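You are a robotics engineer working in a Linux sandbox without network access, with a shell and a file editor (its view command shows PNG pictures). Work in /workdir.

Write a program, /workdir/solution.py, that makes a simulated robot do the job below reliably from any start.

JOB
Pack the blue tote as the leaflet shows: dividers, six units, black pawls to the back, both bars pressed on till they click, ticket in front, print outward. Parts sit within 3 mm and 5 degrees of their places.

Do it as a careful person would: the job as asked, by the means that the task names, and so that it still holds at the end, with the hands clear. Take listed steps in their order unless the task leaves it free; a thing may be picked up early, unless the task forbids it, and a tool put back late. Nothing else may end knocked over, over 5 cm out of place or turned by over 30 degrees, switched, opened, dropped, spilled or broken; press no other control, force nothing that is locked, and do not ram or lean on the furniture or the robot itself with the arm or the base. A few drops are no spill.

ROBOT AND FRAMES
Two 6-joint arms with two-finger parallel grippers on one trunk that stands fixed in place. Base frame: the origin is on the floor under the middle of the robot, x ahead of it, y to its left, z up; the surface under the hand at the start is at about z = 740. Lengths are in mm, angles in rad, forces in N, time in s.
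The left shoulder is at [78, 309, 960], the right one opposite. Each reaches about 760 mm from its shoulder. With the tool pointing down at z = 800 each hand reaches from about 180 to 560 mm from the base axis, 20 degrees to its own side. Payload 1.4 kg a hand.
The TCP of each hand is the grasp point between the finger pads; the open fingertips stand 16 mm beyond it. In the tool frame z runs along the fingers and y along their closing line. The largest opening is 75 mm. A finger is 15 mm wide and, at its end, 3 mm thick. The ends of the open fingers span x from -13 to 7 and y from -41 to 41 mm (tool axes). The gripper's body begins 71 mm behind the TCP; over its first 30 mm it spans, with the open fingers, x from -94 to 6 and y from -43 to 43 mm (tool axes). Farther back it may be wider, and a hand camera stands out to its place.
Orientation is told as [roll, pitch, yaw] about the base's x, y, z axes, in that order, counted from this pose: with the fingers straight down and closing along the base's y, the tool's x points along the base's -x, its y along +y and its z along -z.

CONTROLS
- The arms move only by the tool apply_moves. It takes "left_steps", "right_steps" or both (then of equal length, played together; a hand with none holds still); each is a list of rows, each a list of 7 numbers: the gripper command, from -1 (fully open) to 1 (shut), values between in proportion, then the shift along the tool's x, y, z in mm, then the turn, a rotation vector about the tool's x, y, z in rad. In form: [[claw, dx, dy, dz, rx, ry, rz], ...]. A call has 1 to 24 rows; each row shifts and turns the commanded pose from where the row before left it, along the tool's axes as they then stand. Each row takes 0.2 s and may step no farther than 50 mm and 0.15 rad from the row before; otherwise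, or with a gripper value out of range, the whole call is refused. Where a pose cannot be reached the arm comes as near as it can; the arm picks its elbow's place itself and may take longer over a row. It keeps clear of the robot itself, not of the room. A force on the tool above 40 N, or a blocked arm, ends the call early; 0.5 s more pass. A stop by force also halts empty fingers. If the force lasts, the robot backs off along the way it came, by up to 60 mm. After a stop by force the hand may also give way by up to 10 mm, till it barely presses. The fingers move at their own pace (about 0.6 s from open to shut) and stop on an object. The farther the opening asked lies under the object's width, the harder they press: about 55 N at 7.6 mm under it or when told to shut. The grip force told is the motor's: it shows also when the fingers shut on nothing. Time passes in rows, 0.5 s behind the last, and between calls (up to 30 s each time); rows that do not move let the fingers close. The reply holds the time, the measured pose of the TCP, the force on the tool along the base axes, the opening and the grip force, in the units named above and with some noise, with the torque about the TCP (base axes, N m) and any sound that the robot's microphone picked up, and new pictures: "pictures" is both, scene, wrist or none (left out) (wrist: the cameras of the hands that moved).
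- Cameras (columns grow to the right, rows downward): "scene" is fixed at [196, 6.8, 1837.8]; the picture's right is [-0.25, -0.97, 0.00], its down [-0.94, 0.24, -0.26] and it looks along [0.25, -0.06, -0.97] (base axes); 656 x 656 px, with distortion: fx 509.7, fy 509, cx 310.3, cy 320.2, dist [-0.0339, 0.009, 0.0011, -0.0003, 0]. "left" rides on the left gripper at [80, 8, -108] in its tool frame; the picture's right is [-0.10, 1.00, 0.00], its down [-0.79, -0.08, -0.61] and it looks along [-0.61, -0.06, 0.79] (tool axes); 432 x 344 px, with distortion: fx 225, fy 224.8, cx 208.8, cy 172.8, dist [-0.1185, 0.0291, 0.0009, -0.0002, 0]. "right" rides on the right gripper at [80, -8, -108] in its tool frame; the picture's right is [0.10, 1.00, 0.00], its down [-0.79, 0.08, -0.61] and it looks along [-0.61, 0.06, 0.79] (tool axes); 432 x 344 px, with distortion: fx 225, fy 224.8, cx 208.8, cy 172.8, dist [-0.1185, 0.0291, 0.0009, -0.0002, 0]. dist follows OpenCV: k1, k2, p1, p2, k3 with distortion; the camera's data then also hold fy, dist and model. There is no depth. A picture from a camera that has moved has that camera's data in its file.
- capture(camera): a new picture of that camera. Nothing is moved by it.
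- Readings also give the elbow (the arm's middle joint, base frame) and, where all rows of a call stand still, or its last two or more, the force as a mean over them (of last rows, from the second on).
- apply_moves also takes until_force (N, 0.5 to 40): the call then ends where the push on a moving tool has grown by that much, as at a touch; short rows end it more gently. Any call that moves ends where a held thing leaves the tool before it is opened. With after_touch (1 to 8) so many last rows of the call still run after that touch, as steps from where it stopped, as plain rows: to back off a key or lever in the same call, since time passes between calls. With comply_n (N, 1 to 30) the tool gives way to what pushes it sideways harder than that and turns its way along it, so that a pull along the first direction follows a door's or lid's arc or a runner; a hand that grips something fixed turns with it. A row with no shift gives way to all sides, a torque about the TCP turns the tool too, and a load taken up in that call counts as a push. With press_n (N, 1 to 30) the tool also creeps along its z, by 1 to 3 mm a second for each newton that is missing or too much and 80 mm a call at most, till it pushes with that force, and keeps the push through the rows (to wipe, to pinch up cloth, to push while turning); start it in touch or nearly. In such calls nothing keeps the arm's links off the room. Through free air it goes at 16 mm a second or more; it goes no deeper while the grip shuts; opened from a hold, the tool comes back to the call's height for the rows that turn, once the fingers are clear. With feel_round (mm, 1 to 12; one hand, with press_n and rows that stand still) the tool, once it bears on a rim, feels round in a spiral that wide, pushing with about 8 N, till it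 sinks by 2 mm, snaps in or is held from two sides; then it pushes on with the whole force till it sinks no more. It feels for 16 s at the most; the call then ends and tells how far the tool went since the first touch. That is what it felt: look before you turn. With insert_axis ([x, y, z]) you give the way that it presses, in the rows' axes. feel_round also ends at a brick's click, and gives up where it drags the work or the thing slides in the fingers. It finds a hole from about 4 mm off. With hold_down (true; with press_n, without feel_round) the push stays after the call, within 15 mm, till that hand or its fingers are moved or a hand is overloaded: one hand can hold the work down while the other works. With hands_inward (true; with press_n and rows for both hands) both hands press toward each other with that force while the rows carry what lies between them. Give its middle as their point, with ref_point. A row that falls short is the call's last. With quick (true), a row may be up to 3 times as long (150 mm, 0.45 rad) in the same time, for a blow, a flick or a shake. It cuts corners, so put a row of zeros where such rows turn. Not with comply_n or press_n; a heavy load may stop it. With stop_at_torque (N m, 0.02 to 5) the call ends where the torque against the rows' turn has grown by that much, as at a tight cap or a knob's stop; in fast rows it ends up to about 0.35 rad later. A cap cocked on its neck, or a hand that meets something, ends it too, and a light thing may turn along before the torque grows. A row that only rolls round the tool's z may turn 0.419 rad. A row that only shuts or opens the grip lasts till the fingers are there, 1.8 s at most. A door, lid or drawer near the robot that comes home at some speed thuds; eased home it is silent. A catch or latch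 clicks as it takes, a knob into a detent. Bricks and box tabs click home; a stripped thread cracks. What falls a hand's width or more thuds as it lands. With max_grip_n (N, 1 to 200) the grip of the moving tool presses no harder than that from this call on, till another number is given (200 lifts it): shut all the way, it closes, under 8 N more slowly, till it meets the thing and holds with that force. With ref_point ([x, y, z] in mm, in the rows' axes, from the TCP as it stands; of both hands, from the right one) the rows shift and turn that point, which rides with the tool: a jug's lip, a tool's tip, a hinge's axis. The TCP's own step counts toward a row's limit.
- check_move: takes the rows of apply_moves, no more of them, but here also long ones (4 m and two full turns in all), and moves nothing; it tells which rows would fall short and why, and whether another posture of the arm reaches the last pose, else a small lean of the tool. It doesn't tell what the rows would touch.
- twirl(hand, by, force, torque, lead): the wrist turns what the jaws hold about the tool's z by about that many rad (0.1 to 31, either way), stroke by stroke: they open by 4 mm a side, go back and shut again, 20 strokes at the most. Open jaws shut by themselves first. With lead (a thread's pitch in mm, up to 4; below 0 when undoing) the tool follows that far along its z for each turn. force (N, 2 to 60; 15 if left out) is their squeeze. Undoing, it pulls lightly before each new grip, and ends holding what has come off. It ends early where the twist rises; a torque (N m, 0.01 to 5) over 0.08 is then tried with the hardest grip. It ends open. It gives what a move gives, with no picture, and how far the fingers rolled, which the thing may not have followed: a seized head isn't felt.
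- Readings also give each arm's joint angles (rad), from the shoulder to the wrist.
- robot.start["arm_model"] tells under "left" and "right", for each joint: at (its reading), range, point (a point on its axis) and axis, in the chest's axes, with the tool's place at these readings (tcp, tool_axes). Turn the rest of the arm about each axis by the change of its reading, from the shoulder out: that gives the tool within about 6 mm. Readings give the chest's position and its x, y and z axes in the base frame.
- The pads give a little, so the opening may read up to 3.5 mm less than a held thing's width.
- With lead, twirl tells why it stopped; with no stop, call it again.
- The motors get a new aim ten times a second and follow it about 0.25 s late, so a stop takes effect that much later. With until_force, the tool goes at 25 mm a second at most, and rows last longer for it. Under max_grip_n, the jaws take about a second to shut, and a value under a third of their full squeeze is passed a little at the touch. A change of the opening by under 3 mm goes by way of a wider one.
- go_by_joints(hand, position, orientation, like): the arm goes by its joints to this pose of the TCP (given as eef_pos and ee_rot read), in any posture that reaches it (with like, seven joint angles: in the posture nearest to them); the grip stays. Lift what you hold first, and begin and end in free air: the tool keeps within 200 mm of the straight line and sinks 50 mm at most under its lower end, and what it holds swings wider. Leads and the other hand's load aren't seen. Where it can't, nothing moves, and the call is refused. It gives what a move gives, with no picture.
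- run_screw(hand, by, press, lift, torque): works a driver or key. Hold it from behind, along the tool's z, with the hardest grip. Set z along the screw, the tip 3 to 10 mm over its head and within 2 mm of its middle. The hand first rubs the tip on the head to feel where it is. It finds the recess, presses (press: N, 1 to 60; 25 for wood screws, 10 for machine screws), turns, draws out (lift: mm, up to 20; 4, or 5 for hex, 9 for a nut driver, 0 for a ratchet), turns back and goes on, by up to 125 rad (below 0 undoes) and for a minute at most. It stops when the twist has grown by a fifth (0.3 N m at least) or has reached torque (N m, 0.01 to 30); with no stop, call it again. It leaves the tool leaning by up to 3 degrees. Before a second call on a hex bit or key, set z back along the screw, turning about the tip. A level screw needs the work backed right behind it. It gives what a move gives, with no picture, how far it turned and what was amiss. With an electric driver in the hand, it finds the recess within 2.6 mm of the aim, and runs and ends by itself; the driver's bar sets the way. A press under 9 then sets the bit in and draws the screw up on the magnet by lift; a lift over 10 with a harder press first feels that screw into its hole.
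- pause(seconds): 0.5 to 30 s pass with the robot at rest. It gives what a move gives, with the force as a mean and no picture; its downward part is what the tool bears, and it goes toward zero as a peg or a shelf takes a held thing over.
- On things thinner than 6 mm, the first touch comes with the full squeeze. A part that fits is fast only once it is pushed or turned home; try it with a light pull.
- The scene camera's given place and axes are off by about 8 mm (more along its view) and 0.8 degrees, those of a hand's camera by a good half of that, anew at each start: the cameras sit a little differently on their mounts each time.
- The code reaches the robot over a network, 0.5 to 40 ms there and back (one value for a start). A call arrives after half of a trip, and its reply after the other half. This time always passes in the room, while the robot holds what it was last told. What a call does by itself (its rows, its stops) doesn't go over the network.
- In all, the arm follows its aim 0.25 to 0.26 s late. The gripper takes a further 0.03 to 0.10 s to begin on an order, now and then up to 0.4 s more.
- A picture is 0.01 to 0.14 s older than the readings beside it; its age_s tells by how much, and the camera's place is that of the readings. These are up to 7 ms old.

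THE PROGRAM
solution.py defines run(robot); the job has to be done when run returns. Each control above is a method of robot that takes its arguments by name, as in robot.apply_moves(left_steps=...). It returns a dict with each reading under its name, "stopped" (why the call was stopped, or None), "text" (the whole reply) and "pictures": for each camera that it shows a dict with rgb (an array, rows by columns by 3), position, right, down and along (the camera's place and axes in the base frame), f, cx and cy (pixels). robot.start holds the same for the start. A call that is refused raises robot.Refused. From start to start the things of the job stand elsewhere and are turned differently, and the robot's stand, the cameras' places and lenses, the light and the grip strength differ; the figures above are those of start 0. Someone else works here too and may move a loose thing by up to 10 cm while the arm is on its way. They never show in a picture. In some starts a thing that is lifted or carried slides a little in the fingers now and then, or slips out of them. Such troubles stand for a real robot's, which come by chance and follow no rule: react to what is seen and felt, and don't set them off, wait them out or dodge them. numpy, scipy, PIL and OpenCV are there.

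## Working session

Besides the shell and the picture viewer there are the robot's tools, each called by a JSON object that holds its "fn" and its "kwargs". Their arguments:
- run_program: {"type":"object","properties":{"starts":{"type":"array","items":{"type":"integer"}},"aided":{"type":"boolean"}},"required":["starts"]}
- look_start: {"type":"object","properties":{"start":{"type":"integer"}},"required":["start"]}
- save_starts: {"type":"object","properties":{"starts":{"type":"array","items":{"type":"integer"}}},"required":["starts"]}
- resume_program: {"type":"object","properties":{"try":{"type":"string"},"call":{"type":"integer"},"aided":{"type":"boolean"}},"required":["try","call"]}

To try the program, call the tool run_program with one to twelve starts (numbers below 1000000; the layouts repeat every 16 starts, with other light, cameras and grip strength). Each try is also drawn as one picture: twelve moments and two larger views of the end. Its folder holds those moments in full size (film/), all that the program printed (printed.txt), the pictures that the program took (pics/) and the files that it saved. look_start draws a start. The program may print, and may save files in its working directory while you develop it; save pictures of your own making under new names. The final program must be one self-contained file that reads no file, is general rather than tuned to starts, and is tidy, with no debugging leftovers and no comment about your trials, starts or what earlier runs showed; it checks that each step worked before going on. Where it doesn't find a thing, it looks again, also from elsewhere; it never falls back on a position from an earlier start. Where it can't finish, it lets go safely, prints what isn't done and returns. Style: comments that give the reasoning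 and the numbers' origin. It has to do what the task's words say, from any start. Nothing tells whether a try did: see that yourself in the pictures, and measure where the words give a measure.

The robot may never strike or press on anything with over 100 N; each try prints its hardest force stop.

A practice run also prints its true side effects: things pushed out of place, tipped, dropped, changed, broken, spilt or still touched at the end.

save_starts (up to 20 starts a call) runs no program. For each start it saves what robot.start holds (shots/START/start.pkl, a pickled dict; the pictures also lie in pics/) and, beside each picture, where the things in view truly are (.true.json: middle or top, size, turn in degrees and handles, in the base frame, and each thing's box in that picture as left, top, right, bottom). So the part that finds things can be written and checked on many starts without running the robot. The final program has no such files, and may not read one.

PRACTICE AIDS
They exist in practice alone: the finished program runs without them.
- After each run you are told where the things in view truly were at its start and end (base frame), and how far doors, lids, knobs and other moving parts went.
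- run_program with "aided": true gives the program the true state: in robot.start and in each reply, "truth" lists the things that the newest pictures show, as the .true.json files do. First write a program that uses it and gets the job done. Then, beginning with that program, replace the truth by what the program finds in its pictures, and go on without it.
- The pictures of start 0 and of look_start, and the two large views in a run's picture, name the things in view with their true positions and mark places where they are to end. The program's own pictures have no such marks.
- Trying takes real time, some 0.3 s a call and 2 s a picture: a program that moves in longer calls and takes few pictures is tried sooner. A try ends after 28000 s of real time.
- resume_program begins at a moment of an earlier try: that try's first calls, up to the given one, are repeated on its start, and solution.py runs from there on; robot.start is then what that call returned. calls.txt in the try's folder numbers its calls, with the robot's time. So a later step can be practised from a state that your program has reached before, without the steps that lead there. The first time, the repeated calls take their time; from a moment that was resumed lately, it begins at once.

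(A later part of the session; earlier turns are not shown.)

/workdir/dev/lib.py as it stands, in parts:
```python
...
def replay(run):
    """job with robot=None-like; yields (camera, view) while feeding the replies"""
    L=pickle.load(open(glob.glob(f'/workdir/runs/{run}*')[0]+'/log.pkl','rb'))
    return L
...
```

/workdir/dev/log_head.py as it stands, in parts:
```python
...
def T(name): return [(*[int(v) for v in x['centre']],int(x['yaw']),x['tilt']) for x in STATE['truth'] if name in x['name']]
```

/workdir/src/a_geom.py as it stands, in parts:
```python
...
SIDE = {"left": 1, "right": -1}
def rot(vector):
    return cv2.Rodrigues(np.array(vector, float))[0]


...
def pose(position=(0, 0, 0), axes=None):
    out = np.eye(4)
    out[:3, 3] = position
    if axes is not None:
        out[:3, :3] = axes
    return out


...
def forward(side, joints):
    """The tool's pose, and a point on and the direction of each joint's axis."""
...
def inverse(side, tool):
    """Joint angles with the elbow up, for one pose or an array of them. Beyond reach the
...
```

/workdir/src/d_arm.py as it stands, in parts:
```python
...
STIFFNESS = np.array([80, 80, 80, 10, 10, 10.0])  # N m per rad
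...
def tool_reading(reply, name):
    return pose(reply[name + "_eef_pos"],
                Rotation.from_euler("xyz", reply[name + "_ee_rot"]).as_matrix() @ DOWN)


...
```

```bash
cd /workdir; cat src/c_vision.py; cat dev/log_head.py dev/full.py dev/sub.py
```

```text
# ----------------------------------------------------------------------------
# Seeing: fit the shapes' edges to a picture and update the belief
# ----------------------------------------------------------------------------


class Thing:
    """A rigid thing that stands in the room or rides with a carrier: a hand or the tote."""

    def __init__(self, belief, name, shape):
        self.belief, self.name, self.shape = belief, name, shape
        self.block = belief.add(np.zeros(6))
        self.carrier, self.nominal = None, None

    def put(self, frame, sigmas, carrier=None):
        """Forget the pose and start from frame, given in the room. The sigmas (mm and rad)
        count along the carrier's axes."""
        self.carrier = carrier
        self.nominal = inv(carrier.locate()[0]) @ frame if carrier else frame
        self.belief.reset(self.block, np.array(sigmas, float))

    def unsettle(self, sigmas):
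        """It may have shifted and turned by so much: in a hand, about the fingertips."""
        lever = self.nominal[:3, 3] - (0, 0, 8) if isinstance(self.carrier, Arm) else np.zeros(3)
        spread = np.diag(np.array(sigmas, float))
        spread[:3, 3:] = np.cross(spread[3:, 3:], lever).T
        self.belief.cov[self.block, self.block] += spread @ spread.T

    def locate(self):
        parent, motion = self.carrier.locate() if self.carrier else (np.eye(4), None)
        return self.belief.frame(parent, motion, self.nominal, self.block)

    @property
    def frame(self):
        return self.locate()[0]


class View:
    """One picture with its lens, and a function that locates its camera."""

    hands = None  # (shape, frame) of the hands' parts, once the arms have moved on

    def __init__(self, picture, locate):
        self.image = picture["rgb"].astype(np.float32)
        self.focal = np.array([picture["f"], picture.get("fy", picture["f"])])
        self.centre = np.array([picture["cx"], picture["cy"]])
        self.dist = np.array(picture.get("dist", np.zeros(5)), float)
        self.locate = locate

    def pixels(self, local):
        """Pixels of points given in the camera's frame (OpenCV's lens model)."""
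        x, y = np.moveaxis(local[..., :2] / np.maximum(local[..., 2:], 1e-3), -1, 0)
        k1, k2, p1, p2, k3 = self.dist
        r = np.minimum(x * x + y * y, 4.0)
        gain = 1 + r * (k1 + r * (k2 + r * k3))
        bent = [x * gain + 2 * p1 * x * y + p2 * (r + 2 * x * x),
                y * gain + 2 * p2 * x * y + p1 * (r + 2 * y * y)]
        return np.stack(bent, -1) * self.focal + self.centre

    def project(self, points):
        return self.pixels(place(inv(self.locate()[0]), points))

    def inside(self, pixels, border=3):
        size = np.array(self.image.shape[1::-1])
        return ((pixels > border) & (pixels < size - 1 - border)).all(-1)

    def sample(self, pixels):
        maps = pixels.astype(np.float32).reshape(len(pixels), -1, 2)
        colours = cv2.remap(self.image, maps, None, cv2.INTER_CUBIC,
                            borderMode=cv2.BORDER_REPLICATE)
        return colours.reshape(pixels.shape[:-1] + (3,))


def camera_pose(picture):
    axes = np.array([picture["right"], picture["down"], picture["along"]], float).T
    return pose(picture["position"], Rotation.from_matrix(axes).as_matrix())


def trace_all(bodies, origin, rays):
    """Shape.trace over (shape, frame) pairs, with the table's wood under them all."""
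    depth = np.where(rays[:, 2] < 0, (TABLE_Z - 1 - origin[2]) / (rays[:, 2] - 1e-9), np.inf)
    material = np.where(rays[:, 2] < 0, MATERIAL["wood"], MATERIAL["other"])
    top, owner = np.zeros(len(rays), bool), np.full(len(rays), -1)
    for k, (shape, frame) in enumerate(bodies):
        hit = shape.trace(place(inv(frame), origin), rays @ frame[:3, :3])
        nearer = hit[0] < depth
        depth[nearer], material[nearer], top[nearer] = (part[nearer] for part in hit)
        owner[nearer] = k
    return depth, material, top, owner


STEP = 0.5  # px between the values of a profile across an edge


class Edges:
    """The visible edge samples of some things in one view, and the picture across each."""

    def __init__(self, view, things, hiding):
        self.view, self.things = view, things
        camera = view.locate()[0]
        origin = camera[:3, 3]
        frames = [thing.frame for thing in things]
        self.owner = np.concatenate([np.full(len(t.shape.points), k) for k, t in enumerate(things)])
        self.local = np.concatenate([t.shape.points for t in things])
        self.weights = np.concatenate([t.shape.weights for t in things])
        points = np.concatenate([place(f, t.shape.points) for f, t in zip(frames, things)])
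        tangents = np.concatenate([t.shape.tangents @ f[:3, :3].T for f, t in zip(frames, things)])
        seen_from = place(inv(camera), points)
        across = np.cross(unit_vectors(points - origin), tangents)
        # An edge that points nearly at the camera has no clear direction in the picture.
        keep = np.nonzero((seen_from[:, 2] > 25) & view.inside(view.pixels(seen_from))
                          & (np.linalg.norm(across, axis=1) > 0.25))[0]
        points, tangents = points[keep], tangents[keep]
        across = unit_vectors(across[keep]) * seen_from[keep, 2:] / view.focal[0]  # one pixel

        # What lies on the edge, and 1.5 and 3.5 px to each side of it?
        rays = np.concatenate([points + k * across for k in (-1.5, 0, 1.5, -3.5, 3.5)]) - origin
        bodies = [(t.shape, f) for t, f in zip(things, frames)] + hiding
        depth, material, top, body = (part.reshape(5, -1) for part in trace_all(bodies, origin, rays))
        ahead = (1 - depth) * np.linalg.norm(points - origin, axis=1)  # mm in front of the edge
        own = body == self.owner[keep]
        clear = (ahead[1] < 1.5) & ((ahead < 8) | own).all(0) & (own[0] | own[2])
        # A faint edge within one colour is drowned by a change of colour close by.
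        clear &= (material[0] != material[2]) | (material[3:] == material[0]).all(0)
        swap = (own[2] & ~own[0]) | (own[2] & (ahead[2] > ahead[0]))
        rows = np.arange(len(keep))
        inner, outer = np.where(swap, 2, 0), np.where(swap, 0, 2)
        self.choose_cues(material[inner, rows][clear], material[outer, rows][clear],
                         top[inner, rows][clear], top[outer, rows][clear])
        keep, points = keep[clear], points[clear]
        self.owner, self.local, self.weights = self.owner[keep], self.local[keep], self.weights[keep]
        self.pixels = view.project(points)
        self.along = unit_vectors(view.project(points + 0.1 * tangents[clear]) - self.pixels)
        outward = view.project(points + np.where(swap, -1, 1)[clear, None] * across[clear]) - self.pixels
        self.normal = unit_vectors(outward - self.along * (outward * self.along).sum(1, keepdims=True))

    def choose_cues(self, inner, outer, inner_top, outer_top):
        """Between unlike hues, use the colour mix that is blind to the shading of the inner
        side. Between like hues use brightness, with its sign where that is known."""
        a, b = unit_vectors(RGB[inner]), unit_vectors(RGB[outer])
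        alike = (a * b).sum(1, keepdims=True)
        # Yellow is so bright that it is better told from the other side, in light or shade.
        blind = np.where((inner == MATERIAL["yellow"])[:, None], b * alike - a, b - a * alike)
        self.by_hue = np.linalg.norm(blind, axis=1) > 0.15
        self.by_hue &= (inner != MATERIAL["black"]) & (outer != MATERIAL["black"])
        self.mix = np.where(self.by_hue[:, None], unit_vectors(blind), a)
        ratio = np.log(RGB[outer].sum(1) / RGB[inner].sum(1))
        lit_from_above = (inner == outer) * (1.0 * outer_top - inner_top)
        self.sign = np.where(self.by_hue, 1, np.where(abs(ratio) > 0.5, np.sign(ratio), lit_from_above))

    def predict(self):
        """Each sample's offset from where its profile was taken, and its slope by the unknowns."""
        camera, camera_motion = self.view.locate()
        back = inv(camera)
        offsets = np.zeros(len(self.owner))
        slopes = np.zeros((len(self.owner), camera_motion.shape[1]))
        for k, thing in enumerate(self.things):
            mine = self.owner == k
            frame, motion = thing.locate()
            points = place(frame, self.local[mine])
            probes = place(back, points + 0.05 * np.r_[np.zeros((1, 3)), np.eye(3)][:, None])
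            across = ((self.view.pixels(probes) - self.pixels[mine]) * self.normal[mine]).sum(-1)
            gradient = (across[1:] - across[0]).T / 0.05
            offsets[mine] = across[0]
            slopes[mine] = np.c_[gradient, np.cross(points, gradient)] @ (motion - camera_motion)
        return offsets, slopes

    def profiles(self, offsets):
        """At these offsets (px) across each edge: a score (0 to 1) of how much the place
        looks like the edge, and the plain gradient, whose peak gives its place."""
        middle = self.pixels[:, None] + offsets[:, None] * self.normal[:, None]
        colours = np.mean([self.view.sample(middle + k * self.along[:, None]) for k in (-1.2, 0, 1.2)], 0)
        channel = (colours * self.mix[:, None]).sum(-1)
        bright = np.linalg.norm(colours, axis=-1) + 30
        cue = np.where(self.by_hue[:, None], channel / bright / 0.04, np.log(bright) / 0.07)
        score, slope = (
            np.where(self.sign[:, None] == 0, abs(change), change * self.sign[:, None])
            for change in (gaussian_filter1d(values, 0.8 / STEP, order=1, mode="nearest") / STEP
                           for values in (cue, channel)))
        peak = np.zeros(score.shape, bool)
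        peak[:, 1:-1] = (slope[:, 1:-1] >= slope[:, :-2]) & (slope[:, 1:-1] > slope[:, 2:])
        return np.tanh(np.maximum(score, 0)) * (self.view.inside(middle, 1) & peak & (slope > 1.0)), slope


EDGE_SIGMA = 0.6  # px: with it a whole edge errs by 0.35 px, as rounded rims do
SURE = 0.65  # a rating; right fits find 0.7 to 0.9 of the edges, half-right ones under 0.6


class Fit:
    """One try to fit things to some views. The belief's mean is prior + root @ draw."""

    def __init__(self, belief, views, things, hiding, root, rng):
        prior = belief.mean.copy()
        self.things, self.draw, self.shares, self.rating = things, np.zeros(len(prior)), {}, 0.0
        for scale in (np.inf, 5.0, 0.0, 0.0):  # px; edges are chosen anew after each stage
            belief.mean = prior + root @ self.draw
            self.edges = [Edges(view, things, hiding(view)) for view in views]
            self.edges = [edges for edges in self.edges if len(edges.owner) >= 8]
            if not self.edges:
                self.shares = {}
                break
            self.owner, self.weights, self.by_hue = self.gather(lambda e: (e.owner, e.weights, e.by_hue))
            spread = self.gather(Edges.predict)[1] @ root
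            doubt = np.percentile(np.linalg.norm(spread, axis=1), 90)
            if scale == np.inf:
                self.doubt = doubt
            if scale and doubt > 0.8:
                self.measure(min(3.5 * min(doubt, scale) + 2, 110))
                axes = np.linalg.svd(spread, full_matrices=False)[2][:6 * len(things)]
                self.draw += axes.T @ self.search(spread @ axes.T, axes @ self.draw, scale, rng)
            else:
                self.measure(4)
            for width in (3.0, 2.0, 2.0, 1.4, 1.4) if scale else (1.4, 1.2, 1.0):
                belief.mean = prior + root @ self.draw
                self.refine(root, width)
            if doubt <= 0.8 and scale < np.inf:
                break
        belief.mean = prior

    def gather(self, function):
        """The arrays that function gives for each view's edges, joined."""
        return [np.concatenate(arrays) for arrays in zip(*map(function, self.edges))]

    def measure(self, reach):
        self.offsets = np.arange(-np.ceil(reach) - 3, np.ceil(reach) + 3.1, STEP)
        self.score, self.slope = self.gather(lambda edges: edges.profiles(self.offsets))

    def match(self, expected, width):
        """The best edge near each expected offset, and its score."""
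        nearness = np.exp(-0.5 * ((self.offsets - expected[:, None]) / width) ** 2)
        best = np.clip((self.score * nearness).argmax(1), 1, len(self.offsets) - 2)
        rows = np.arange(len(best))
        before, at, after = (self.slope[rows, best + k] for k in (-1, 0, 1))
        fraction = np.clip(0.5 * (before - after) / np.minimum(before - 2 * at + after, -1e-6), -1, 1)
        return self.offsets[best] + STEP * fraction, self.score[rows, best]

    def search(self, spread, centre, scale, rng):
        """The likeliest draw from the prior, sought within some scale of the draw centre,
        at which the profiles were taken. spread turns draws into offsets (px).

        Annealing: draws are rated on blurred scores, and the best are shaken and
        rated again on sharper ones.
        """
        size = np.sqrt(np.mean(spread**2, 0))
        steps = rng.normal(size=(900, len(size))) * np.minimum(1.2, scale / (size + 1e-9))
        steps[0] = 0
        worth = np.where(self.by_hue, 1.0, 0.5) * np.sqrt(self.weights)
        worth *= 60 / worth.sum()  # a full match outweighs any draw that the prior allows
        blur = max(min(size.max(), scale) / 4, 1.0)
        while True:
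            cells = blur / STEP
            scores = gaussian_filter1d(maximum_filter1d(self.score, 2 * int(cells) + 1), cells * 0.6)
            index = np.rint((steps @ spread.T - self.offsets[0]) / STEP).astype(int)
            rating = scores[np.arange(len(scores)), np.clip(index, 0, len(self.offsets) - 1)] @ worth
            best = steps[np.argsort(0.5 * ((centre + steps) ** 2).sum(1) - rating)[:45]]
            if blur < 0.6:
                return best[0]
            shake = np.minimum(blur / (size + 1e-9), 0.6) * rng.normal(size=(855, len(size)))
            steps = np.r_[best, np.repeat(best, 19, 0) + shake * rng.uniform(0.3, 1.2, (855, 1))]
            blur *= 0.75

    def refine(self, root, width):
        """A robust Gauss-Newton step toward the edges found within width (px)."""
        expected, slopes = self.gather(Edges.predict)
        found, score = self.match(expected, width)
        spread, miss = slopes @ root, found - expected
        weights = self.weights * score / EDGE_SIGMA**2 / (1 + (miss / (0.6 * width)) ** 2) ** 2
        self.normal = np.eye(len(self.draw)) + spread.T @ (spread * weights[:, None])
        self.draw = np.linalg.solve(self.normal, spread.T @ (weights * (miss + spread @ self.draw)))
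        self.good = (abs(miss) < 1.0) & (score > 0.3)
        self.shares = {}
        for k, thing in enumerate(self.things):
            mine = self.owner == k
            if mine.sum() >= 8:
                self.shares[thing] = np.average(self.good[mine], weights=self.weights[mine])
        # A few edges may fit by chance, so some are counted as missed in any case.
        self.rating = self.good @ self.weights / (self.weights.sum() + 5) - self.draw @ self.draw / 300


def observe(belief, views, things, hiding, accept):
    """Update the belief from some views, and give the best fit, with the share of edges found
    of each thing that is in view. Nothing changes unless all of those reach the share accept.

    hiding(view) lists the (shape, frame) pairs of all else that may cover an edge.
    """
    rng = np.random.default_rng(0)
    values, vectors = np.linalg.eigh(belief.cov)
    root = vectors * np.sqrt(np.maximum(values, 0))
    fits = [Fit(belief, views, things, hiding, root, rng)]
    while len(fits) < 4 and fits[-1].shares and fits[-1].rating < SURE and fits[0].doubt > 2:
        fits.append(Fit(belief, views, things, hiding, root, rng))
    best = max(fits, key=lambda fit: fit.rating)
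    if best.shares and min(best.shares.values()) >= accept:
        belief.mean = belief.mean + root @ best.draw
        belief.cov = root @ np.linalg.solve(best.normal, root.T)
    return best


def sweep(view, shape, height, centre, radius, yaws, bodies):
    """Coarse search for an upright shape whose frame lies at this height: its likeness (up
    to 1) and frame at the best few places within radius of centre, the best first.

    The picture is flattened onto the plane of the shape's middle and correlated with
    a rendering of the shape at centre, among the other bodies.
    """
    origin, cell = view.locate()[0][:3, 3], 2.0
    middle = np.r_[centre[:2], height + (shape.low[2] + shape.high[2]) / 2]
    size = np.linalg.norm(np.maximum(-shape.low, shape.high)[:2]) + 12
    half, extra = int(size / cell), int(radius / cell)
    steps = cell * np.arange(-half - extra, half + extra + 1)
    points = middle + np.stack(np.meshgrid(steps, steps, [0.0], indexing="ij"), -1)[:, :, 0]
    pixels = view.project(points)
    ground = np.sqrt(np.maximum(view.sample(pixels), 0))  # the root tames highlights
    rays = points[extra:-extra, extra:-extra].reshape(-1, 3) - origin
    likeness = []
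    for yaw in yaws:
        _, material, top, owner = trace_all([(shape, flat(*centre[:2], height, yaw))] + bodies, origin, rays)
        colours = np.sqrt(RGB[material] * np.where(top | (owner < 0), 1.0, 0.6)[:, None])
        template = cv2.GaussianBlur(colours.reshape(2 * half + 1, -1, 3).astype(np.float32), (0, 0), 0.8)
        mask = cv2.dilate((owner == 0).reshape(2 * half + 1, -1).astype(np.uint8), np.ones((11, 11)))
        likeness.append(cv2.matchTemplate(ground, template, cv2.TM_CCOEFF_NORMED, mask=mask))
    likeness = np.nan_to_num(np.array(likeness), posinf=0) * view.inside(pixels[half:-half, half:-half])
    best = likeness.max(0)
    apart = int(min(shape.high[:2] - shape.low[:2]) / cell) | 1
    peaks = np.argwhere((best == cv2.dilate(best, np.ones((apart, apart)))) & (best > 0))
    peaks = sorted(peaks, key=lambda peak: -best[tuple(peak)])[:12]
    return [(best[i, j], flat(*(centre[:2] + cell * (np.array([i, j]) - extra)), height,
                              yaws[likeness[:, i, j].argmax()])) for i, j in peaks]


import pickle as _pickle, time as _time, traceback as _tb, os as _os
np.set_printoptions(precision=1,suppress=True,linewidth=170)
LOG=open('log.txt','w',buffering=1); STATE={'calls':0,'pics':0,'clock':0,'truth':{}}
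def P(*a): print(f"[{STATE['calls']} {STATE['clock']:.0f}s]",*a,file=LOG)
def extra(r): return [x for x in r['text'].split('\n') if x and not x.startswith(('left_','right_','chest','clock','truth','stops so far')) and 'joints allow' not in x]
class Logged:
    def __init__(s,robot):
        s._r=robot; s.start=robot.start; s.Refused=robot.Refused; s.log=[('start',{},robot.start)]
    def __getattr__(s,n):
        def f(**k):
            r=getattr(s._r,n)(**k); s.log.append((n,k,r)); STATE['calls']+=1; STATE['clock']=r.get('clock',STATE['clock'])
            if r.get('truth'): STATE['truth']=r['truth']
            if n!='capture' and extra(r): P('  robot:',' | '.join(extra(r))[:300])
            return r
        return f
    def note(s,tag,**k): s.log.append(('note',dict(k,tag=tag),None))
    def save(s): _pickle.dump(s.log,open('log.pkl','wb'))
def _overlay(fit,sc=2):
    ims=[]; k=0
    for e in fit.edges:
        im=cv2.resize(e.view.image.astype(np.uint8),None,fx=sc,fy=sc,interpolation=cv2.INTER_CUBIC)
        for p,g in zip(e.pixels,getattr(fit,'good',[])[k:]):
            cv2.circle(im,tuple(int(round(x)) for x in (p+.5)*sc-.5),1,(0,255,0) if g else (255,0,0),-1)
        k+=len(e.pixels); ims.append(im[::-1,::-1] if im.shape[0]!=im.shape[1] else im)
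    h=max(i.shape[0] for i in ims)
    return np.concatenate([np.pad(i,((0,h-i.shape[0]),(0,0),(0,0))) for i in ims],1)
_os.makedirs('ov',exist_ok=True)
def fmt(F): return f"{F[:3,3]} r{rotvec(F[:3,:3])/DEG}"
def diff(A,B): return f"{A[:3,3]-B[:3,3]} r{rotvec(A[:3,:3]@B[:3,:3].T)/DEG}"
QUIET=[]
_see=Bench.see
def see(self,views,needed,helpers=(),accept=.55):
    if QUIET: return _see(self,views,needed,helpers,accept)
    view=views[0]; rel=lambda t:inv(view.locate()[0])@t.frame
    before=[rel(t) for t in needed]; ok=_see(self,views,needed,helpers,accept); STATE['pics']+=1; n=STATE['pics']
    if self.fit.edges: cv2.imwrite(f'ov/{n:03d}.jpg',_overlay(self.fit)[...,::-1])
    C=view.locate()[0]
    P(f'see#{n}',ok,' '.join(f'{t.name.replace("divider","").replace("hand ","").strip()}:{s:.2f}' for t,s in self.shares.items() if not isinstance(t,HandPart) or s<.6),f'doubt {getattr(self.fit,"doubt",0):.1f}',*[diff(t.frame,C@b) for t,b in zip(needed[:1],before)])
    return ok
Bench.see=see
_move=Arm.move
def move(self,goal,*a,**k):
    t=self.tool; s=_move(self,goal,*a,**k); P(f'  move {self.name} by {goal[:3,3]-t[:3,3]} err',diff(self.tool,goal),'F',self.force,s or ''); return s
Arm.move=move
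_aim=Arm.aim
def aim(self,goal,keys,tol):
    c=STATE['calls']; m0=self.landing(goal,keys)[1]; r=_aim(self,goal,keys,tol); P(f'  aim {r} in {STATE["calls"]-c}: {abs(m0[:-3]).max():.1f} ->',self.landing(goal,keys)[1]); return r
Arm.aim=aim
_land=Arm.land
def land(self,goal,keys,beyond):
    s=_land(self,goal,keys,beyond); P(f'  land {beyond} err',(place(self.tool,keys)-place(goal,keys)).ravel(),'F',self.force,s or ''); return s
Arm.land=land
def truth(j,part):
    tr=STATE['truth']; T=[t for t in tr if 'tote' in t['name']]; c=[x for x in tr if part.name in x['name']]
    mid=place(part.frame,(part.shape.low+part.shape.high)/2)
    if c:
        c=min(c,key=lambda x:np.linalg.norm(x['centre']-mid)); P('TRUTH',part.name,c['centre'],c['yaw'],c['tilt'],c['foot_top_z'],'tote',T and (T[0]['centre'][:2],T[0]['yaw']),'| est',fmt(inv(j.tote.frame)@part.frame))
def _hook(cls,name,after=None,before=None):
    f=getattr(cls,name)
    def g(self,*a,**k):
        if before: before(self,*a)
        r=f(self,*a,**k)
        if after: after(self,r,*a)
        return r
    setattr(cls,name,g)
_hook(Hands,'pick',before=lambda j,arm,part,grip:P('PICK',arm.name,part.name,part.frame[:2,3],round(yaw_of(part.frame)/DEG),'tip',place(part.grips[grip],TIP),'lean',round(np.arcsin(-part.grips[grip][2,0])/DEG)),after=lambda j,r,arm,*a:P('  width',arm.opening))
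_hook(Job,'recover',before=lambda j,e:P('TROUBLE',e))
_release=Hands.release
def release(j,arm,*a):
    STATE['released']=arm.held; _release(j,arm,*a)
Hands.release=release
_hook(Job,'insert',after=lambda j,r,*a:(P('INSERTED',r),truth(j,STATE['released'])))
_hook(Hands,'lower',after=lambda j,r,arm,goal,end,*a:P('  lowered',r,end,j.misfit(arm.held,goal).ravel(),'F',arm.force))
_search=Survey.search
def search(j,part):
    P('SEARCH',part.name,fmt(part.last_seen)); j.robot.note('search',part=j.things.index(part),last=part.last_seen,state=_pickle.dumps(snapshot(j)))
    try: _search(j,part); P('FOUND',fmt(part.frame)); truth(j,part)
    except Trouble as e:
        for v in j.looks(part.last_seen[:3,3]): j.robot.note('look',camera=v.locate()[0])
        P('TRUTHS',[(t['centre'],t['yaw'],t['tilt']) for t in STATE['truth'] if part.name in t['name']])
        raise RuntimeError('lost '+part.name)
Survey.search=search
def snapshot(j):
    name=lambda c:None if c is None else c.name
    return dict(belief=j.belief.copy(),things=[(t.nominal,name(t.carrier),getattr(t,'last_seen',None)) for t in j.things],
        packed={j.things.index(p):g for p,g in j.packed.items()},spots=j.spots,
        arms={n:{k:getattr(a,k) for k in ('command','mount','joints','play','opening','asked_opening','band_error','adrift')} for n,a in j.arms.items()})
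_hook(Job,'unit_sits',after=lambda j,r,unit,goal:(P('SITS',r,diff(inv(j.tote.frame)@unit.frame,goal)),truth(j,unit)))
_hook(Arm,'push',after=lambda a,r,p,f:P('  push',f,a.force))
_hook(Hands,'look_at_load',after=lambda j,r,arm,*a:P('  load',r,fmt(inv(j.tote.frame)@arm.held.frame),'inhand',arm.belief.mean[arm.held.block]*[1,1,1,57,57,57]))
_hook(Survey,'choose',before=lambda *a:QUIET.append(1),after=lambda j,r,v,t,*a:(QUIET.clear(),P('choose',t.name,r,fmt(t.frame) if r else '')))
def logged(go):
    def run(robot):
        robot=Logged(robot); t0=_time.time()
        try: go(robot)
        except Exception: P(_tb.format_exc()); print(_tb.format_exc().strip().split("\n")[-1][-90:])
        finally: robot.save(); P('real',_time.time()-t0,'cpu',_time.process_time())
    return run
def restore(robot,s):
    if isinstance(s,str): s=_pickle.load(open(f'/workdir/dev/snap_{s}.pkl','rb'))
    robot.start=s['start']; j=Job(robot); j.belief.restore(s['belief']); j.spots=s['spots']; j.leg_end=s.get('leg_end')
    who={**j.arms,'tote':j.tote,'rack':j.rack,None:None}
    for t,(nominal,carrier,last) in zip(j.things,s['things']):
        t.nominal,t.carrier,t.last_seen=nominal,who[carrier],last
        if carrier in j.arms: j.arms[carrier].held=t
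    j.packed={j.things[k]:g for k,g in s['packed'].items()}
    for n,a in s['arms'].items():
        for k,v in a.items(): setattr(j.arms[n],k,v)
    return j
def T(name): return [(*[int(v) for v in x['centre']],int(x['yaw']),x['tilt']) for x in STATE['truth'] if name in x['name']]
def go(robot):
    j=Job(robot)
    j.pack(); j.let_go(); P('DONE')
run=logged(go)
def sub(f,a,b,n=1):
    f='/workdir/'+f; s=open(f).read(); assert s.count(a)>=1,(f,a); open(f,'w').write(s.replace(a,b) if n==0 else s.replace(a,b,n))
def between(f,a,b,new):
    f='/workdir/'+f; s=open(f).read(); i=s.index(a); j=s.index(b,i) if b else len(s); open(f,'w').write(s[:i]+new+s[j:])
```

```bash
cd /workdir; cat dev/cmd.py dev/an0.py dev/an1.py dev/an2.py dev/lib.py; ls runs | tail -30 | tr '\n' ' '
```

```text
from lib import *
import sys
run,name,a,b=sys.argv[1],sys.argv[2],int(sys.argv[3]),int(sys.argv[4])
L=[x for x in replay(run) if x[0]!='note']; s=SIDE[name]; C=tool_reading(L[0][2],name)
np.set_printoptions(precision=0,suppress=True,linewidth=190)
for c,(n,k,r) in enumerate(L):
    if n=='apply_moves' and name+'_steps' in k:
        cs=[]
        for row in k[name+'_steps']: C=C@pose(row[1:4],rot(row[4:])); cs.append(inverse(s,C))
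        q=inverse(s,tool_reading(r,name)); qq=np.delete(r[name+'_joint angles'],2)
        if a<=c<=b: print(c,'q',q*1e3,'q-read',(q-qq)*1e3,'lead',(cs[max(-2,-len(cs))]-q)*1e3,'final',(cs[-1]-q)*1e3,np.array(r[name+'_ft_force']),'tau',gravity_torques(*forward(s,q))[1:4])
from lib import *
out=[]
for d in sorted(glob.glob('/workdir/runs/017_*')+glob.glob('/workdir/runs/020_*')):
    L=[x for x in replay(os.path.basename(d)) if x[0]!='note']
    for name,s in SIDE.items():
        C=tool_reading(L[0][2],name); q0=inverse(s,C); t0=0
        for c,(n,k,r) in enumerate(L):
            if n=='capture' or n=='start': continue
            if n!='apply_moves' or 'out of reach' in r['text']: break
            cs=[C]
            for row in k.get(name+'_steps',[]): C=C@pose(row[1:4],rot(row[4:])); cs.append(C)
            q=inverse(s,tool_reading(r,name))
            out.append(dict(run=d[-11:],name=name,c=c,q0=q0,q=q,cs=inverse(s,np.array(cs)),F=r[name+'_ft_force'],dt=r['clock']-t0,w=r[name+'_gripper_width'])); q0=q; t0=r['clock']
pickle.dump(out,open('an.pkl','wb'))
from lib import *
O=pickle.load(open('an.pkl','rb')); np.set_printoptions(precision=0,suppress=True,linewidth=190)
import collections; cnt=collections.Counter(); tot=collections.Counter(); ex=[]
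for o in O:
    if len(o['cs'])<2: continue
    b=min(int(o['q'][2]*10),12); tot[b]+=1
    lo,hi=np.minimum(o['cs'].min(0),o['q0']),np.maximum(o['cs'].max(0),o['q0'])
    over=np.maximum(lo-o['q'],o['q']-hi)
    if over[1:4].max()>0.008: cnt[b]+=1; ex.append((o,over))
print({b:(cnt[b],tot[b]) for b in sorted(tot)})
for o,over in ex[:25]: print(o['run'],o['name'],o['c'],len(o['cs'])-1,round(o['q'][2],2),round(o['q'][4],2),'dq',(o['q']-o['q0'])[1:4]*1e3,'prev',(o['cs'][0]-o['q0'])[1:4]*1e3,'lead',(o['cs'][max(1,len(o['cs'])-2)]-o['q0'])[1:4]*1e3,'fin',(o['cs'][-1]-o['q0'])[1:4]*1e3,round(o['dt']-.2*len(o['cs'])-.3,1))
from lib import *
from scipy.optimize import least_squares
O=pickle.load(open('an.pkl','rb')); np.set_printoptions(precision=1,suppress=True,linewidth=190)
G={}
for o in O:
    cs=o['cs']
    if len(cs)<5 or len(cs)==25 or abs(cs[-2]-cs[-3]).max()>1e-6 or abs(np.array(o['F']))[2]>3: continue
    s=SIDE[o['name']]; h=np.sign(cs[-2]-cs[-1])*(abs(cs[-2]-cs[-1])>.004); use=(h*(o['q']-o['q0'])>.006)
    if not use.any(): continue
    tool,P,D=forward(s,cs[-2]); w=gravity_torques(tool,P,D); J=np.c_[np.cross(D,tool[:3,3]-P),D].T
    e=cs[-2]-o['q']-MIDDLE_BY_WEIGHT*w-h*(FRICTION+FRICTION_BY_WEIGHT*abs(w))
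    A=np.eye(6); r=tool[:3,3]-(260,450*s,965); A[:3,3:]=np.cross(np.eye(3),r).T
    G.setdefault((o['run'],o['name']),[]).append((e,use,np.linalg.solve(J,A),h,o['q'][2],o['c']))
allr=[]
for k,v in G.items():
    e,use,B,h,el,c=map(np.array,zip(*v))
    def res(x,withD=1): return (e-withD*B@(x[:6]*[1,1,1,1e-3,1e-3,1e-3])-1e-3*(x[6:12]+h*x[12:]))*1e3
    def fit(withD): return least_squares(lambda x:np.r_[res(x,withD)[use]/4,x[:3]/5,x[3:6]/10,x[6:12]/4,x[12:]/3],np.zeros(18),loss='soft_l1').x
    x1,x0=fit(1),fit(0); m=use[:,2]&(el<.95); mad=lambda r:1.48*np.median(abs(r))
    print(k,len(e),'D',x1[:6],'mid',x1[6:12],'elbow res %.1f -> %.1f'%(mad(res(x0,0)[m,2]),mad(res(x1)[m,2])))
    allr+=list(zip(el[use[:,2]],res(x1)[use[:,2],2]))
allr=np.array(allr)
for lo in (.4,.6,.7,.8,.9,1,1.2,1.5): m=(allr[:,0]>lo)&(allr[:,0]<lo+.15); print(lo,m.sum(),np.median(allr[m,1]).round(1),(1.48*np.median(abs(allr[m,1]))).round(1))
import os,glob
os.environ.setdefault('OMP_NUM_THREADS','1'); os.environ.setdefault('OPENBLAS_NUM_THREADS','1')
import pickle,time
for _f in sorted(glob.glob('/workdir/src/[a-z]_*.py')): exec(compile(open(_f).read(),_f,'exec'))
np.set_printoptions(precision=2,suppress=True,linewidth=170)
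from data import views,sheet,grid
def overlay(view,sc=2,flip=True):
    e=view.fit.edges; im=cv2.resize(view.image.astype(np.uint8),None,fx=sc,fy=sc,interpolation=cv2.INTER_CUBIC)
    for p,g,m,n in zip(e.pixels,getattr(view.fit,'good',[]),getattr(view.fit,'miss',[]),e.normal):
        cv2.circle(im,tuple(int(round(x)) for x in (p+.5)*sc-.5),1,(0,255,0) if g else (255,0,0),-1)
    return im[::-1,::-1] if flip and im.shape[0]!=im.shape[1] else im
def shots(run):
    L=pickle.load(open(f'/workdir/runs/{run}/log.pkl','rb')); out=[]; note=None; last=L[0][2]
    for n,k,r in L:
        if n=='note': note=k
        elif n=='capture':
            p=dict(r['pictures'][k['camera']]); p.update(note); p['last']=last; out.append(p)
        else: last=r
    return out,L[0][2]
class Fake:
    def __init__(s,start): s.start=start
def up(p): return p['rgb'][::-1,::-1]
def replay(run):
    """job with robot=None-like; yields (camera, view) while feeding the replies"""
    L=pickle.load(open(glob.glob(f'/workdir/runs/{run}*')[0]+'/log.pkl','rb'))
    return L
def feed(j,L):
    for n,k,r in L[1:]:
        if n=='note': continue
        if n=='capture':
            c=k['camera']; p=r['pictures'][c]
            yield c,(j.arms[c].view(p) if c!='scene' else View(p,lambda p=p:j.belief.frame(np.eye(4),None,camera_pose(p),j.scene_error)))
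        else:
            for a in j.arms.values(): a.read(r)
013_start7 015_start0 015_start10 015_start11 015_start115 015_start13 015_start14 015_start2 015_start3 015_start4 015_start5 015_start6 015_start8 016_start5 017_start16 017_start17 017_start18 017_start19 017_start21 017_start22 017_start23 017_start24 017_start26 017_start29 017_start30 017_start31 018_start9 019_start30 020_start25 020_start9 
```

```bash
cd /workdir; grep -n -E "aim|land|PICK|TROUBLE" runs/020_start9/log.txt | tail -22 | cut -c1-200
```

```text
58:[63 192s]   aim False in 7: 2.0 -> [-0.8  0.6 -0.  -0.8  0.6  0.  -0.8  0.6 -0.   0.2  0.1  0.1]
59:[64 194s]   land 3.5 err [ 1.2 -1.4  1.3  1.3 -1.3  1.   1.2 -1.3  1.3] F [-1.   0.7  0.8] 
64:[69 199s] PICK left unit [441.2 175.6] 174 tip [-0.3  2.  33. ] lean 0
69:[77 219s]   aim True in 0: 1.0 -> [-1.  -0.5 -0.  -0.1 -0.  -0.1]
70:[78 221s]   land 0 err [ 0.7  0.4 -0.2] F [-0.7  0.2 -0.4] 
85:[91 247s]   aim True in 2: 0.6 -> [ 0.   0.1  0.   0.   0.1 -0.  -0.   0.1  0.  -0.  -0.2 -0.1]
86:[92 249s]   land 3.5 err [-0.2  0.2 -1.  -0.2  0.2 -0.8 -0.2  0.2 -1. ] F [-1.1 -0.6  1.8] 
91:[97 254s] PICK right unit [440.4 175.8] 45 tip [ 3.1  0.5 36.7] lean 35
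96:[106 276s]   aim True in 0: 0.7 -> [ 0.4  0.7 -0.   0.2 -0.2  0. ]
97:[107 278s]   land 0 err [ 0.2 -0.3  3.1] F [-0.8 -0.1  0.3] 
112:[118 297s]   aim True in 1: 0.8 -> [ 0.2 -0.5 -0.   0.2 -0.5  0.   0.2 -0.5  0.  -0.1  0.2 -0. ]
113:[119 298s]   land 3.5 err [-0.2  1.  -0.  -0.2  1.  -0.1 -0.2  1.  -0.2] F [-4.3 -1.8  0.8] 
118:[124 303s] PICK right unit [608.7 -35.3] 0 tip [ 3.   1.1 36.7] lean 35
123:[131 313s]   aim True in 0: 0.0 -> [-0.   0.  -0.   0.   0.  -0.1]
124:[132 314s]   land 0 err [-0.   0.3 -0.4] F [2.4 1.1 0.2] 
139:[148 339s]   aim False in 7: 1.3 -> [-0.3 -0.1 -0.  -0.3 -0.1  0.  -0.3 -0.1  0.  -0.1  0.1  0. ]
140:[149 340s]   land 3.5 err [ 0.1  1.   0.   0.1  0.9 -0.1  0.1  0.9 -0.2] F [ 1.5  1.6 -0.1] 
145:[154 345s] PICK left unit [429.4 285.6] 174 tip [ 0.8 -4.3 37.6] lean 45
150:[162 361s]   aim True in 0: 0.3 -> [-0.3 -0.3 -0.  -0.1 -0.2  0. ]
151:[163 362s]   land 0 err [ 0.3  0.3 -0.3] F [-1.8  1.  -0.7] 
166:[184 409s]   aim False in 7: 2.1 -> [-1.5  1.3  0.2 -1.7  1.1 -0.2 -1.4  1.1 -0.  -0.5 -1.3  0.2]
167:[186 416s]   land 3.5 err [ 4.4 -4.7  1.8  4.6 -4.3  2.8  4.2 -4.3  2.7] F [0.5 0.  0.2] 
```

```bash
cd /workdir/dev; cat > tq.py <<'EOF'
from lib import *
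import sys
run,name,a,b=sys.argv[1],sys.argv[2],int(sys.argv[3]),int(sys.argv[4])
L=[x for x in replay(run) if x[0]!='note']; s=SIDE[name]; C=tool_reading(L[0][2],name)
np.set_printoptions(precision=0,suppress=True,linewidth=190); q0=None
for c,(n,k,r) in enumerate(L):
    if n=='apply_moves' and name+'_steps' in k:
        cs=[]
        for row in k[name+'_steps']: C=C@pose(row[1:4],rot(row[4:])); cs.append(inverse(s,C))
        q=inverse(s,tool_reading(r,name))
        if a<=c<=b:
            tool,Pp,D=forward(s,q); J=np.c_[np.cross(D,tool[:3,3]-Pp)*1e-3,D].T
            tau=J.T@np.r_[r[name+'_ft_force'],r[name+'_moment']]
            print(c,len(cs),'el %.2f'%q[2],'dq',(q-q0)*1e3,'lead',(cs[max(-2,-len(cs))]-q0)*1e3,'fin',(cs[-1]-q)*1e3,'tau/K',-tau/STIFFNESS*1e3,'t%.1f'%r['clock'])
        q0=q
EOF
python tq.py 020_start9 left 172 190
```

```text
172 5 el 0.50 dq [ 11.  27. -44.  30.  21. -10.] lead [ 19.  23. -17.  22.  37. -30.] fin [ -2. -40.  44. -30.  -5.  -5.] tau/K [  2.  -7.  -3.   7. -12.   3.] t391.2
173 8 el 0.64 dq [  -2.  -14.  133. -115.   -4.   -4.] lead [ -14.  -83.  166. -151.  -28.  -19.] fin [ -1. -33.  16. -14.  -3.   0.] tau/K [ 12.  14.  22. 160. -30.  29.] t393.4
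174 5 el 0.67 dq [ -2. -12.  35. -33.  -0.  -1.] lead [-12. -67.  55. -59. -25.   0.] fin [  0. -18.   2.  -4.  -3.   1.] tau/K [ -3. -17. -17. -89.  -1. -11.] t394.9
175 7 el 0.70 dq [ -1.  24.  26. -42.  -2.  -2.] lead [ -1.  31.  69. -89. -25.   1.] fin [  0. -30.  26. -25.  -2.   3.] tau/K [  6.   6.  15. 117. -25.  21.] t396.9
176 6 el 0.75 dq [  1.   4.  50. -69.   2.   3.] lead [   0.  -55.   81. -108.   -3.   19.] fin [ -1. -22.  14. -17.  -5.   1.] tau/K [ 1. -0.  5. 45. -9.  9.] t398.8
178 4 el 0.74 dq [ -1.  -3. -11.  -3.  -1.   0.] lead [ -1. -26.  20. -47. -27.  18.] fin [ -1. -23.  31. -21.  -6.   3.] tau/K [ -8.  -7.  -7. -39.  11. -13.] t400.7
179 4 el 0.71 dq [  0. -11. -27.  35.  -3.   3.] lead [-11. -14.  -2.  27. -29.  18.] fin [ -1.  -3.  25. -30.  -5.   1.] tau/K [ -12.  -11.  -18. -125.   35.  -23.] t402.0
180 4 el 0.67 dq [ -0.  -2. -43.  16.  -6.  -2.] lead [-12. -14.  -2. -34. -28.  -0.] fin [ -1. -13.  41. -29.   0.   1.] tau/K [  -8.   -9.  -15. -109.   27.  -18.] t403.3
181 4 el 0.62 dq [ -2. -10. -48.  35.  -1.  -2.] lead [-12. -14.  -2.  25.  -2.  -0.] fin [ -0.  -4.  46. -31.  -2.   1.] tau/K [ -11.  -15.  -25. -193.   39.  -36.] t404.7
182 4 el 0.60 dq [  1. -12. -22.  21.   2.   3.] lead [ -0. -14.  -2.  25.  -2. -18.] fin [ -2.  -2.  20. -18.  -4.  -6.] tau/K [  -9.   -6.  -13. -108.   24.  -20.] t406.0
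183 4 el 0.59 dq [ 1. -6. -5.  5. -1. -2.] lead [ -0. -14.  -2.  19.  -2. -23.] fin [-2. -8.  3. -8. -1. -6.] tau/K [ -17.  -15.  -20. -141.   41.  -29.] t407.4
184 4 el 0.56 dq [ -0.  -1. -30.  15.   2.  -1.] lead [-12. -14.  -2.  17.  -2. -23.] fin [ -2. -13.  28. -19.  -4.  -6.] tau/K [ -5. -10. -13. -96.  12. -22.] t408.7
185 24 el 0.56 dq [  1. 145.  -2. -14.  -2.   3.] lead [ -1. 157.  -2.  -5.  -2.  -4.] fin [-1. 17.  0.  8.  0. -7.] tau/K [ -22.  -13.  -21. -169.   63.  -33.] t414.1
186 5 el 0.52 dq [  1.  18. -38.  26.  -8.  -1.] lead [-1. 29.  0.  8.  0. -7.] fin [ -2. -26.  38. -18.   8.  -6.] tau/K [ 1.  2.  2. 11. -0.  3.] t415.6
187 1 el 0.50 dq [  1. -22. -17. -10.  -0.   1.] lead [ -1. -14.  -2.  -5.  -2.  -4.] fin [-1.  8. 15.  5. -2. -5.] tau/K [ -10.  -14.  -16. -113.   25.  -24.] t416.4
188 1 el 0.51 dq [ 0. -1.  2. -1.  0.  0.] lead [-1.  8. 15.  5. -2. -5.] fin [-2.  9. 13.  6. -2. -6.] tau/K [ -7.  -7. -10. -75.  23. -12.] t417.4
189 10 el 0.37 dq [  -1.  -54. -130.  189.   -0.   -5.] lead [  -1.  -92. -191.  189.   -2.   -4.] fin [  0.  16. -78.  -4.  -2.   1.] tau/K [ -11.  -16.  -23. -203.   32.  -40.] t419.9
190 1 el 0.47 dq [  0. -18.  91. -45.  -0.   0.] lead [  0.  16. -78.  -4.  -2.   1.] fin [   0.   34. -169.   41.   -1.    1.] tau/K [ -35.  -72.  -85. -625.   79. -116.] t420.8
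```

```bash
cd /workdir/dev; sed -i "s/'tau\/K',-tau\/STIFFNESS\*1e3,/'F',np.array(r[name+'_ft_force']),'M',np.array(r[name+'_moment'])*100,/" tq.py; python tq.py 020_start9 left 168 190; python - <<'EOF'
from lib import *
L=[x for x in replay('020_start9') if x[0]!='note']
print(L[181][2]['text'])
print(L[181][1])
EOF
```

```text
168 24 el 1.20 dq [    5.   126.  -372.  -128.  -647. -1379.] lead [   14.   126.  -353.  -141.  -627. -1308.] fin [  9.  17. -11. -23. -30. -36.] F [-5.  2. -2.] M [8. 4. 4.] t382.0
169 24 el 0.71 dq [    8.   273.  -490.  -158.  -758. -1635.] lead [   15.   261.  -461.  -171.  -788. -1651.] fin [  8.  13.   3. -20. -30. -16.] F [-8.  2. -2.] M [5. 2. 4.] t387.3
170 6 el 0.55 dq [  -3.  163. -158.  -32.   -6.   -5.] lead [   8.  161. -147.  -60.  -30.  -16.] fin [  1. -39.  29.  -6.  -2.   4.] F [ 1. -1. -1.] M [-1. -4.  1.] t389.1
172 5 el 0.50 dq [ 11.  27. -44.  30.  21. -10.] lead [ 19.  23. -17.  22.  37. -30.] fin [ -2. -40.  44. -30.  -5.  -5.] F [ 1. -0. -1.] M [ 1.  3. -2.] t391.2
173 8 el 0.64 dq [  -2.  -14.  133. -115.   -4.   -4.] lead [ -14.  -83.  166. -151.  -28.  -19.] fin [ -1. -33.  16. -14.  -3.   0.] F [ 8. -2.  0.] M [-1.  7. -3.] t393.4
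174 5 el 0.67 dq [ -2. -12.  35. -33.  -0.  -1.] lead [-12. -67.  55. -59. -25.   0.] fin [  0. -18.   2.  -4.  -3.   1.] F [-4.  1. -2.] M [ 1. -4. -2.] t394.9
175 7 el 0.70 dq [ -1.  24.  26. -42.  -2.  -2.] lead [ -1.  31.  69. -89. -25.   1.] fin [  0. -30.  26. -25.  -2.   3.] F [ 6. -2. -0.] M [1. 3. 1.] t396.9
176 6 el 0.75 dq [  1.   4.  50. -69.   2.   3.] lead [   0.  -55.   81. -108.   -3.   19.] fin [ -1. -22.  14. -17.  -5.   1.] F [ 2. -1. -1.] M [-2.  1. -1.] t398.8
178 4 el 0.74 dq [ -1.  -3. -11.  -3.  -1.   0.] lead [ -1. -26.  20. -47. -27.  18.] fin [ -1. -23.  31. -21.  -6.   3.] F [-2. -0. -0.] M [ 2. -2.  9.] t400.7
179 4 el 0.71 dq [  0. -11. -27.  35.  -3.   3.] lead [-11. -14.  -2.  27. -29.  18.] fin [ -1.  -3.  25. -30.  -5.   1.] F [-6.  1. -0.] M [-1.  0. -3.] t402.0
180 4 el 0.67 dq [ -0.  -2. -43.  16.  -6.  -2.] lead [-12. -14.  -2. -34. -28.  -0.] fin [ -1. -13.  41. -29.   0.   1.] F [-5.  1. -0.] M [-2. -3. -3.] t403.3
181 4 el 0.62 dq [ -2. -10. -48.  35.  -1.  -2.] lead [-12. -14.  -2.  25.  -2.  -0.] fin [ -0.  -4.  46. -31.  -2.   1.] F [-9.  2. -0.] M [-2. -3. -1.] t404.7
182 4 el 0.60 dq [  1. -12. -22.  21.   2.   3.] lead [ -0. -14.  -2.  25.  -2. -18.] fin [ -2.  -2.  20. -18.  -4.  -6.] F [-5.  1. -0.] M [ 4. -2.  0.] t406.0
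183 4 el 0.59 dq [ 1. -6. -5.  5. -1. -2.] lead [ -0. -14.  -2.  19.  -2. -23.] fin [-2. -8.  3. -8. -1. -6.] F [-7.  1. -1.] M [-3. -2.  1.] t407.4
184 4 el 0.56 dq [ -0.  -1. -30.  15.   2.  -1.] lead [-12. -14.  -2.  17.  -2. -23.] fin [ -2. -13.  28. -19.  -4.  -6.] F [-4.  1. -1.] M [2. 3. 4.] t408.7
185 24 el 0.56 dq [  1. 145.  -2. -14.  -2.   3.] lead [ -1. 157.  -2.  -5.  -2.  -4.] fin [-1. 17.  0.  8.  0. -7.] F [-9.  1.  0.] M [-6. -6. -1.] t414.1
186 5 el 0.52 dq [  1.  18. -38.  26.  -8.  -1.] lead [-1. 29.  0.  8.  0. -7.] fin [ -2. -26.  38. -18.   8.  -6.] F [0. 0. 0.] M [-1.  1. -3.] t415.6
187 1 el 0.50 dq [  1. -22. -17. -10.  -0.   1.] lead [ -1. -14.  -2.  -5.  -2.  -4.] fin [-1.  8. 15.  5. -2. -5.] F [-5.  1. -1.] M [-2.  0.  2.] t416.4
188 1 el 0.51 dq [ 0. -1.  2. -1.  0.  0.] lead [-1.  8. 15.  5. -2. -5.] fin [-2.  9. 13.  6. -2. -6.] F [-4.  1. -0.] M [-3. -3. -3.] t417.4
189 10 el 0.37 dq [  -1.  -54. -130.  189.   -0.   -5.] lead [  -1.  -92. -191.  189.   -2.   -4.] fin [  0.  16. -78.  -4.  -2.   1.] F [-9.  2. -1.] M [ 2.  8. -3.] t419.9
190 1 el 0.47 dq [  0. -18.  91. -45.  -0.   0.] lead [  0.  16. -78.  -4.  -2.   1.] fin [   0.   34. -169.   41.   -1.    1.] F [-27.   7.  -6.] M [-6. -2.  1.] t420.8
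clock: 404.7
left_eef_pos: [626.5, 48.4, 858.7]
left_ee_rot: [0.267, -0.82, -1.664]
left_ft_force: [-9.0, 2.5, -0.5]
left_moment: [-0.02, -0.03, -0.01]
left_gripper_width: 24.2
left_finger_force: 60.3
left_joint angles: [0.293, 1.178, 0.0, 0.621, 0.794, 0.878, -1.051]
left_elbow: [314.8, 223.0, 1061.8]
right_eef_pos: [223.1, -505.0, 997.2]
right_ee_rot: [-0.005, -0.147, -0.897]
right_ft_force: [-0.3, 0.4, 0.7]
right_moment: [0.02, 0.02, 0.0]
right_gripper_width: 74.7
right_finger_force: 0.1
right_joint angles: [-0.895, -0.003, 0.0, 1.745, 1.253, 1.576, 0.002]
right_elbow: [69.8, -314.3, 1223.5]
left joints allow a turn about the tool's z of: [0.873, -0.175]
chest position: [0.1, 0.1, 960.0]
chest axes: [[1.0, 0.0, 0.0], [0.0, 1.0, 0.0], [0.0, 0.0, 1.0]]
{'left_steps': [[1.0, -3.562727273305493, 3.681154181368938, -11.747996735474066, -0.0011536283971756937, 0.0030790699542455366, -0.011558148423236464], [1.0, 0.0, 0.0, 0.0, 0.0, 0.0, 0.0], [1.0, 0.0, 0.0, 0.0, 0.0, 0.0, 0.0], [1.0, -6.320776787905167, 1.2190311205858617, 4.080200360880357, -0.006917322157582163, -0.00994928444205194, 0.02082561198930939]]}
```

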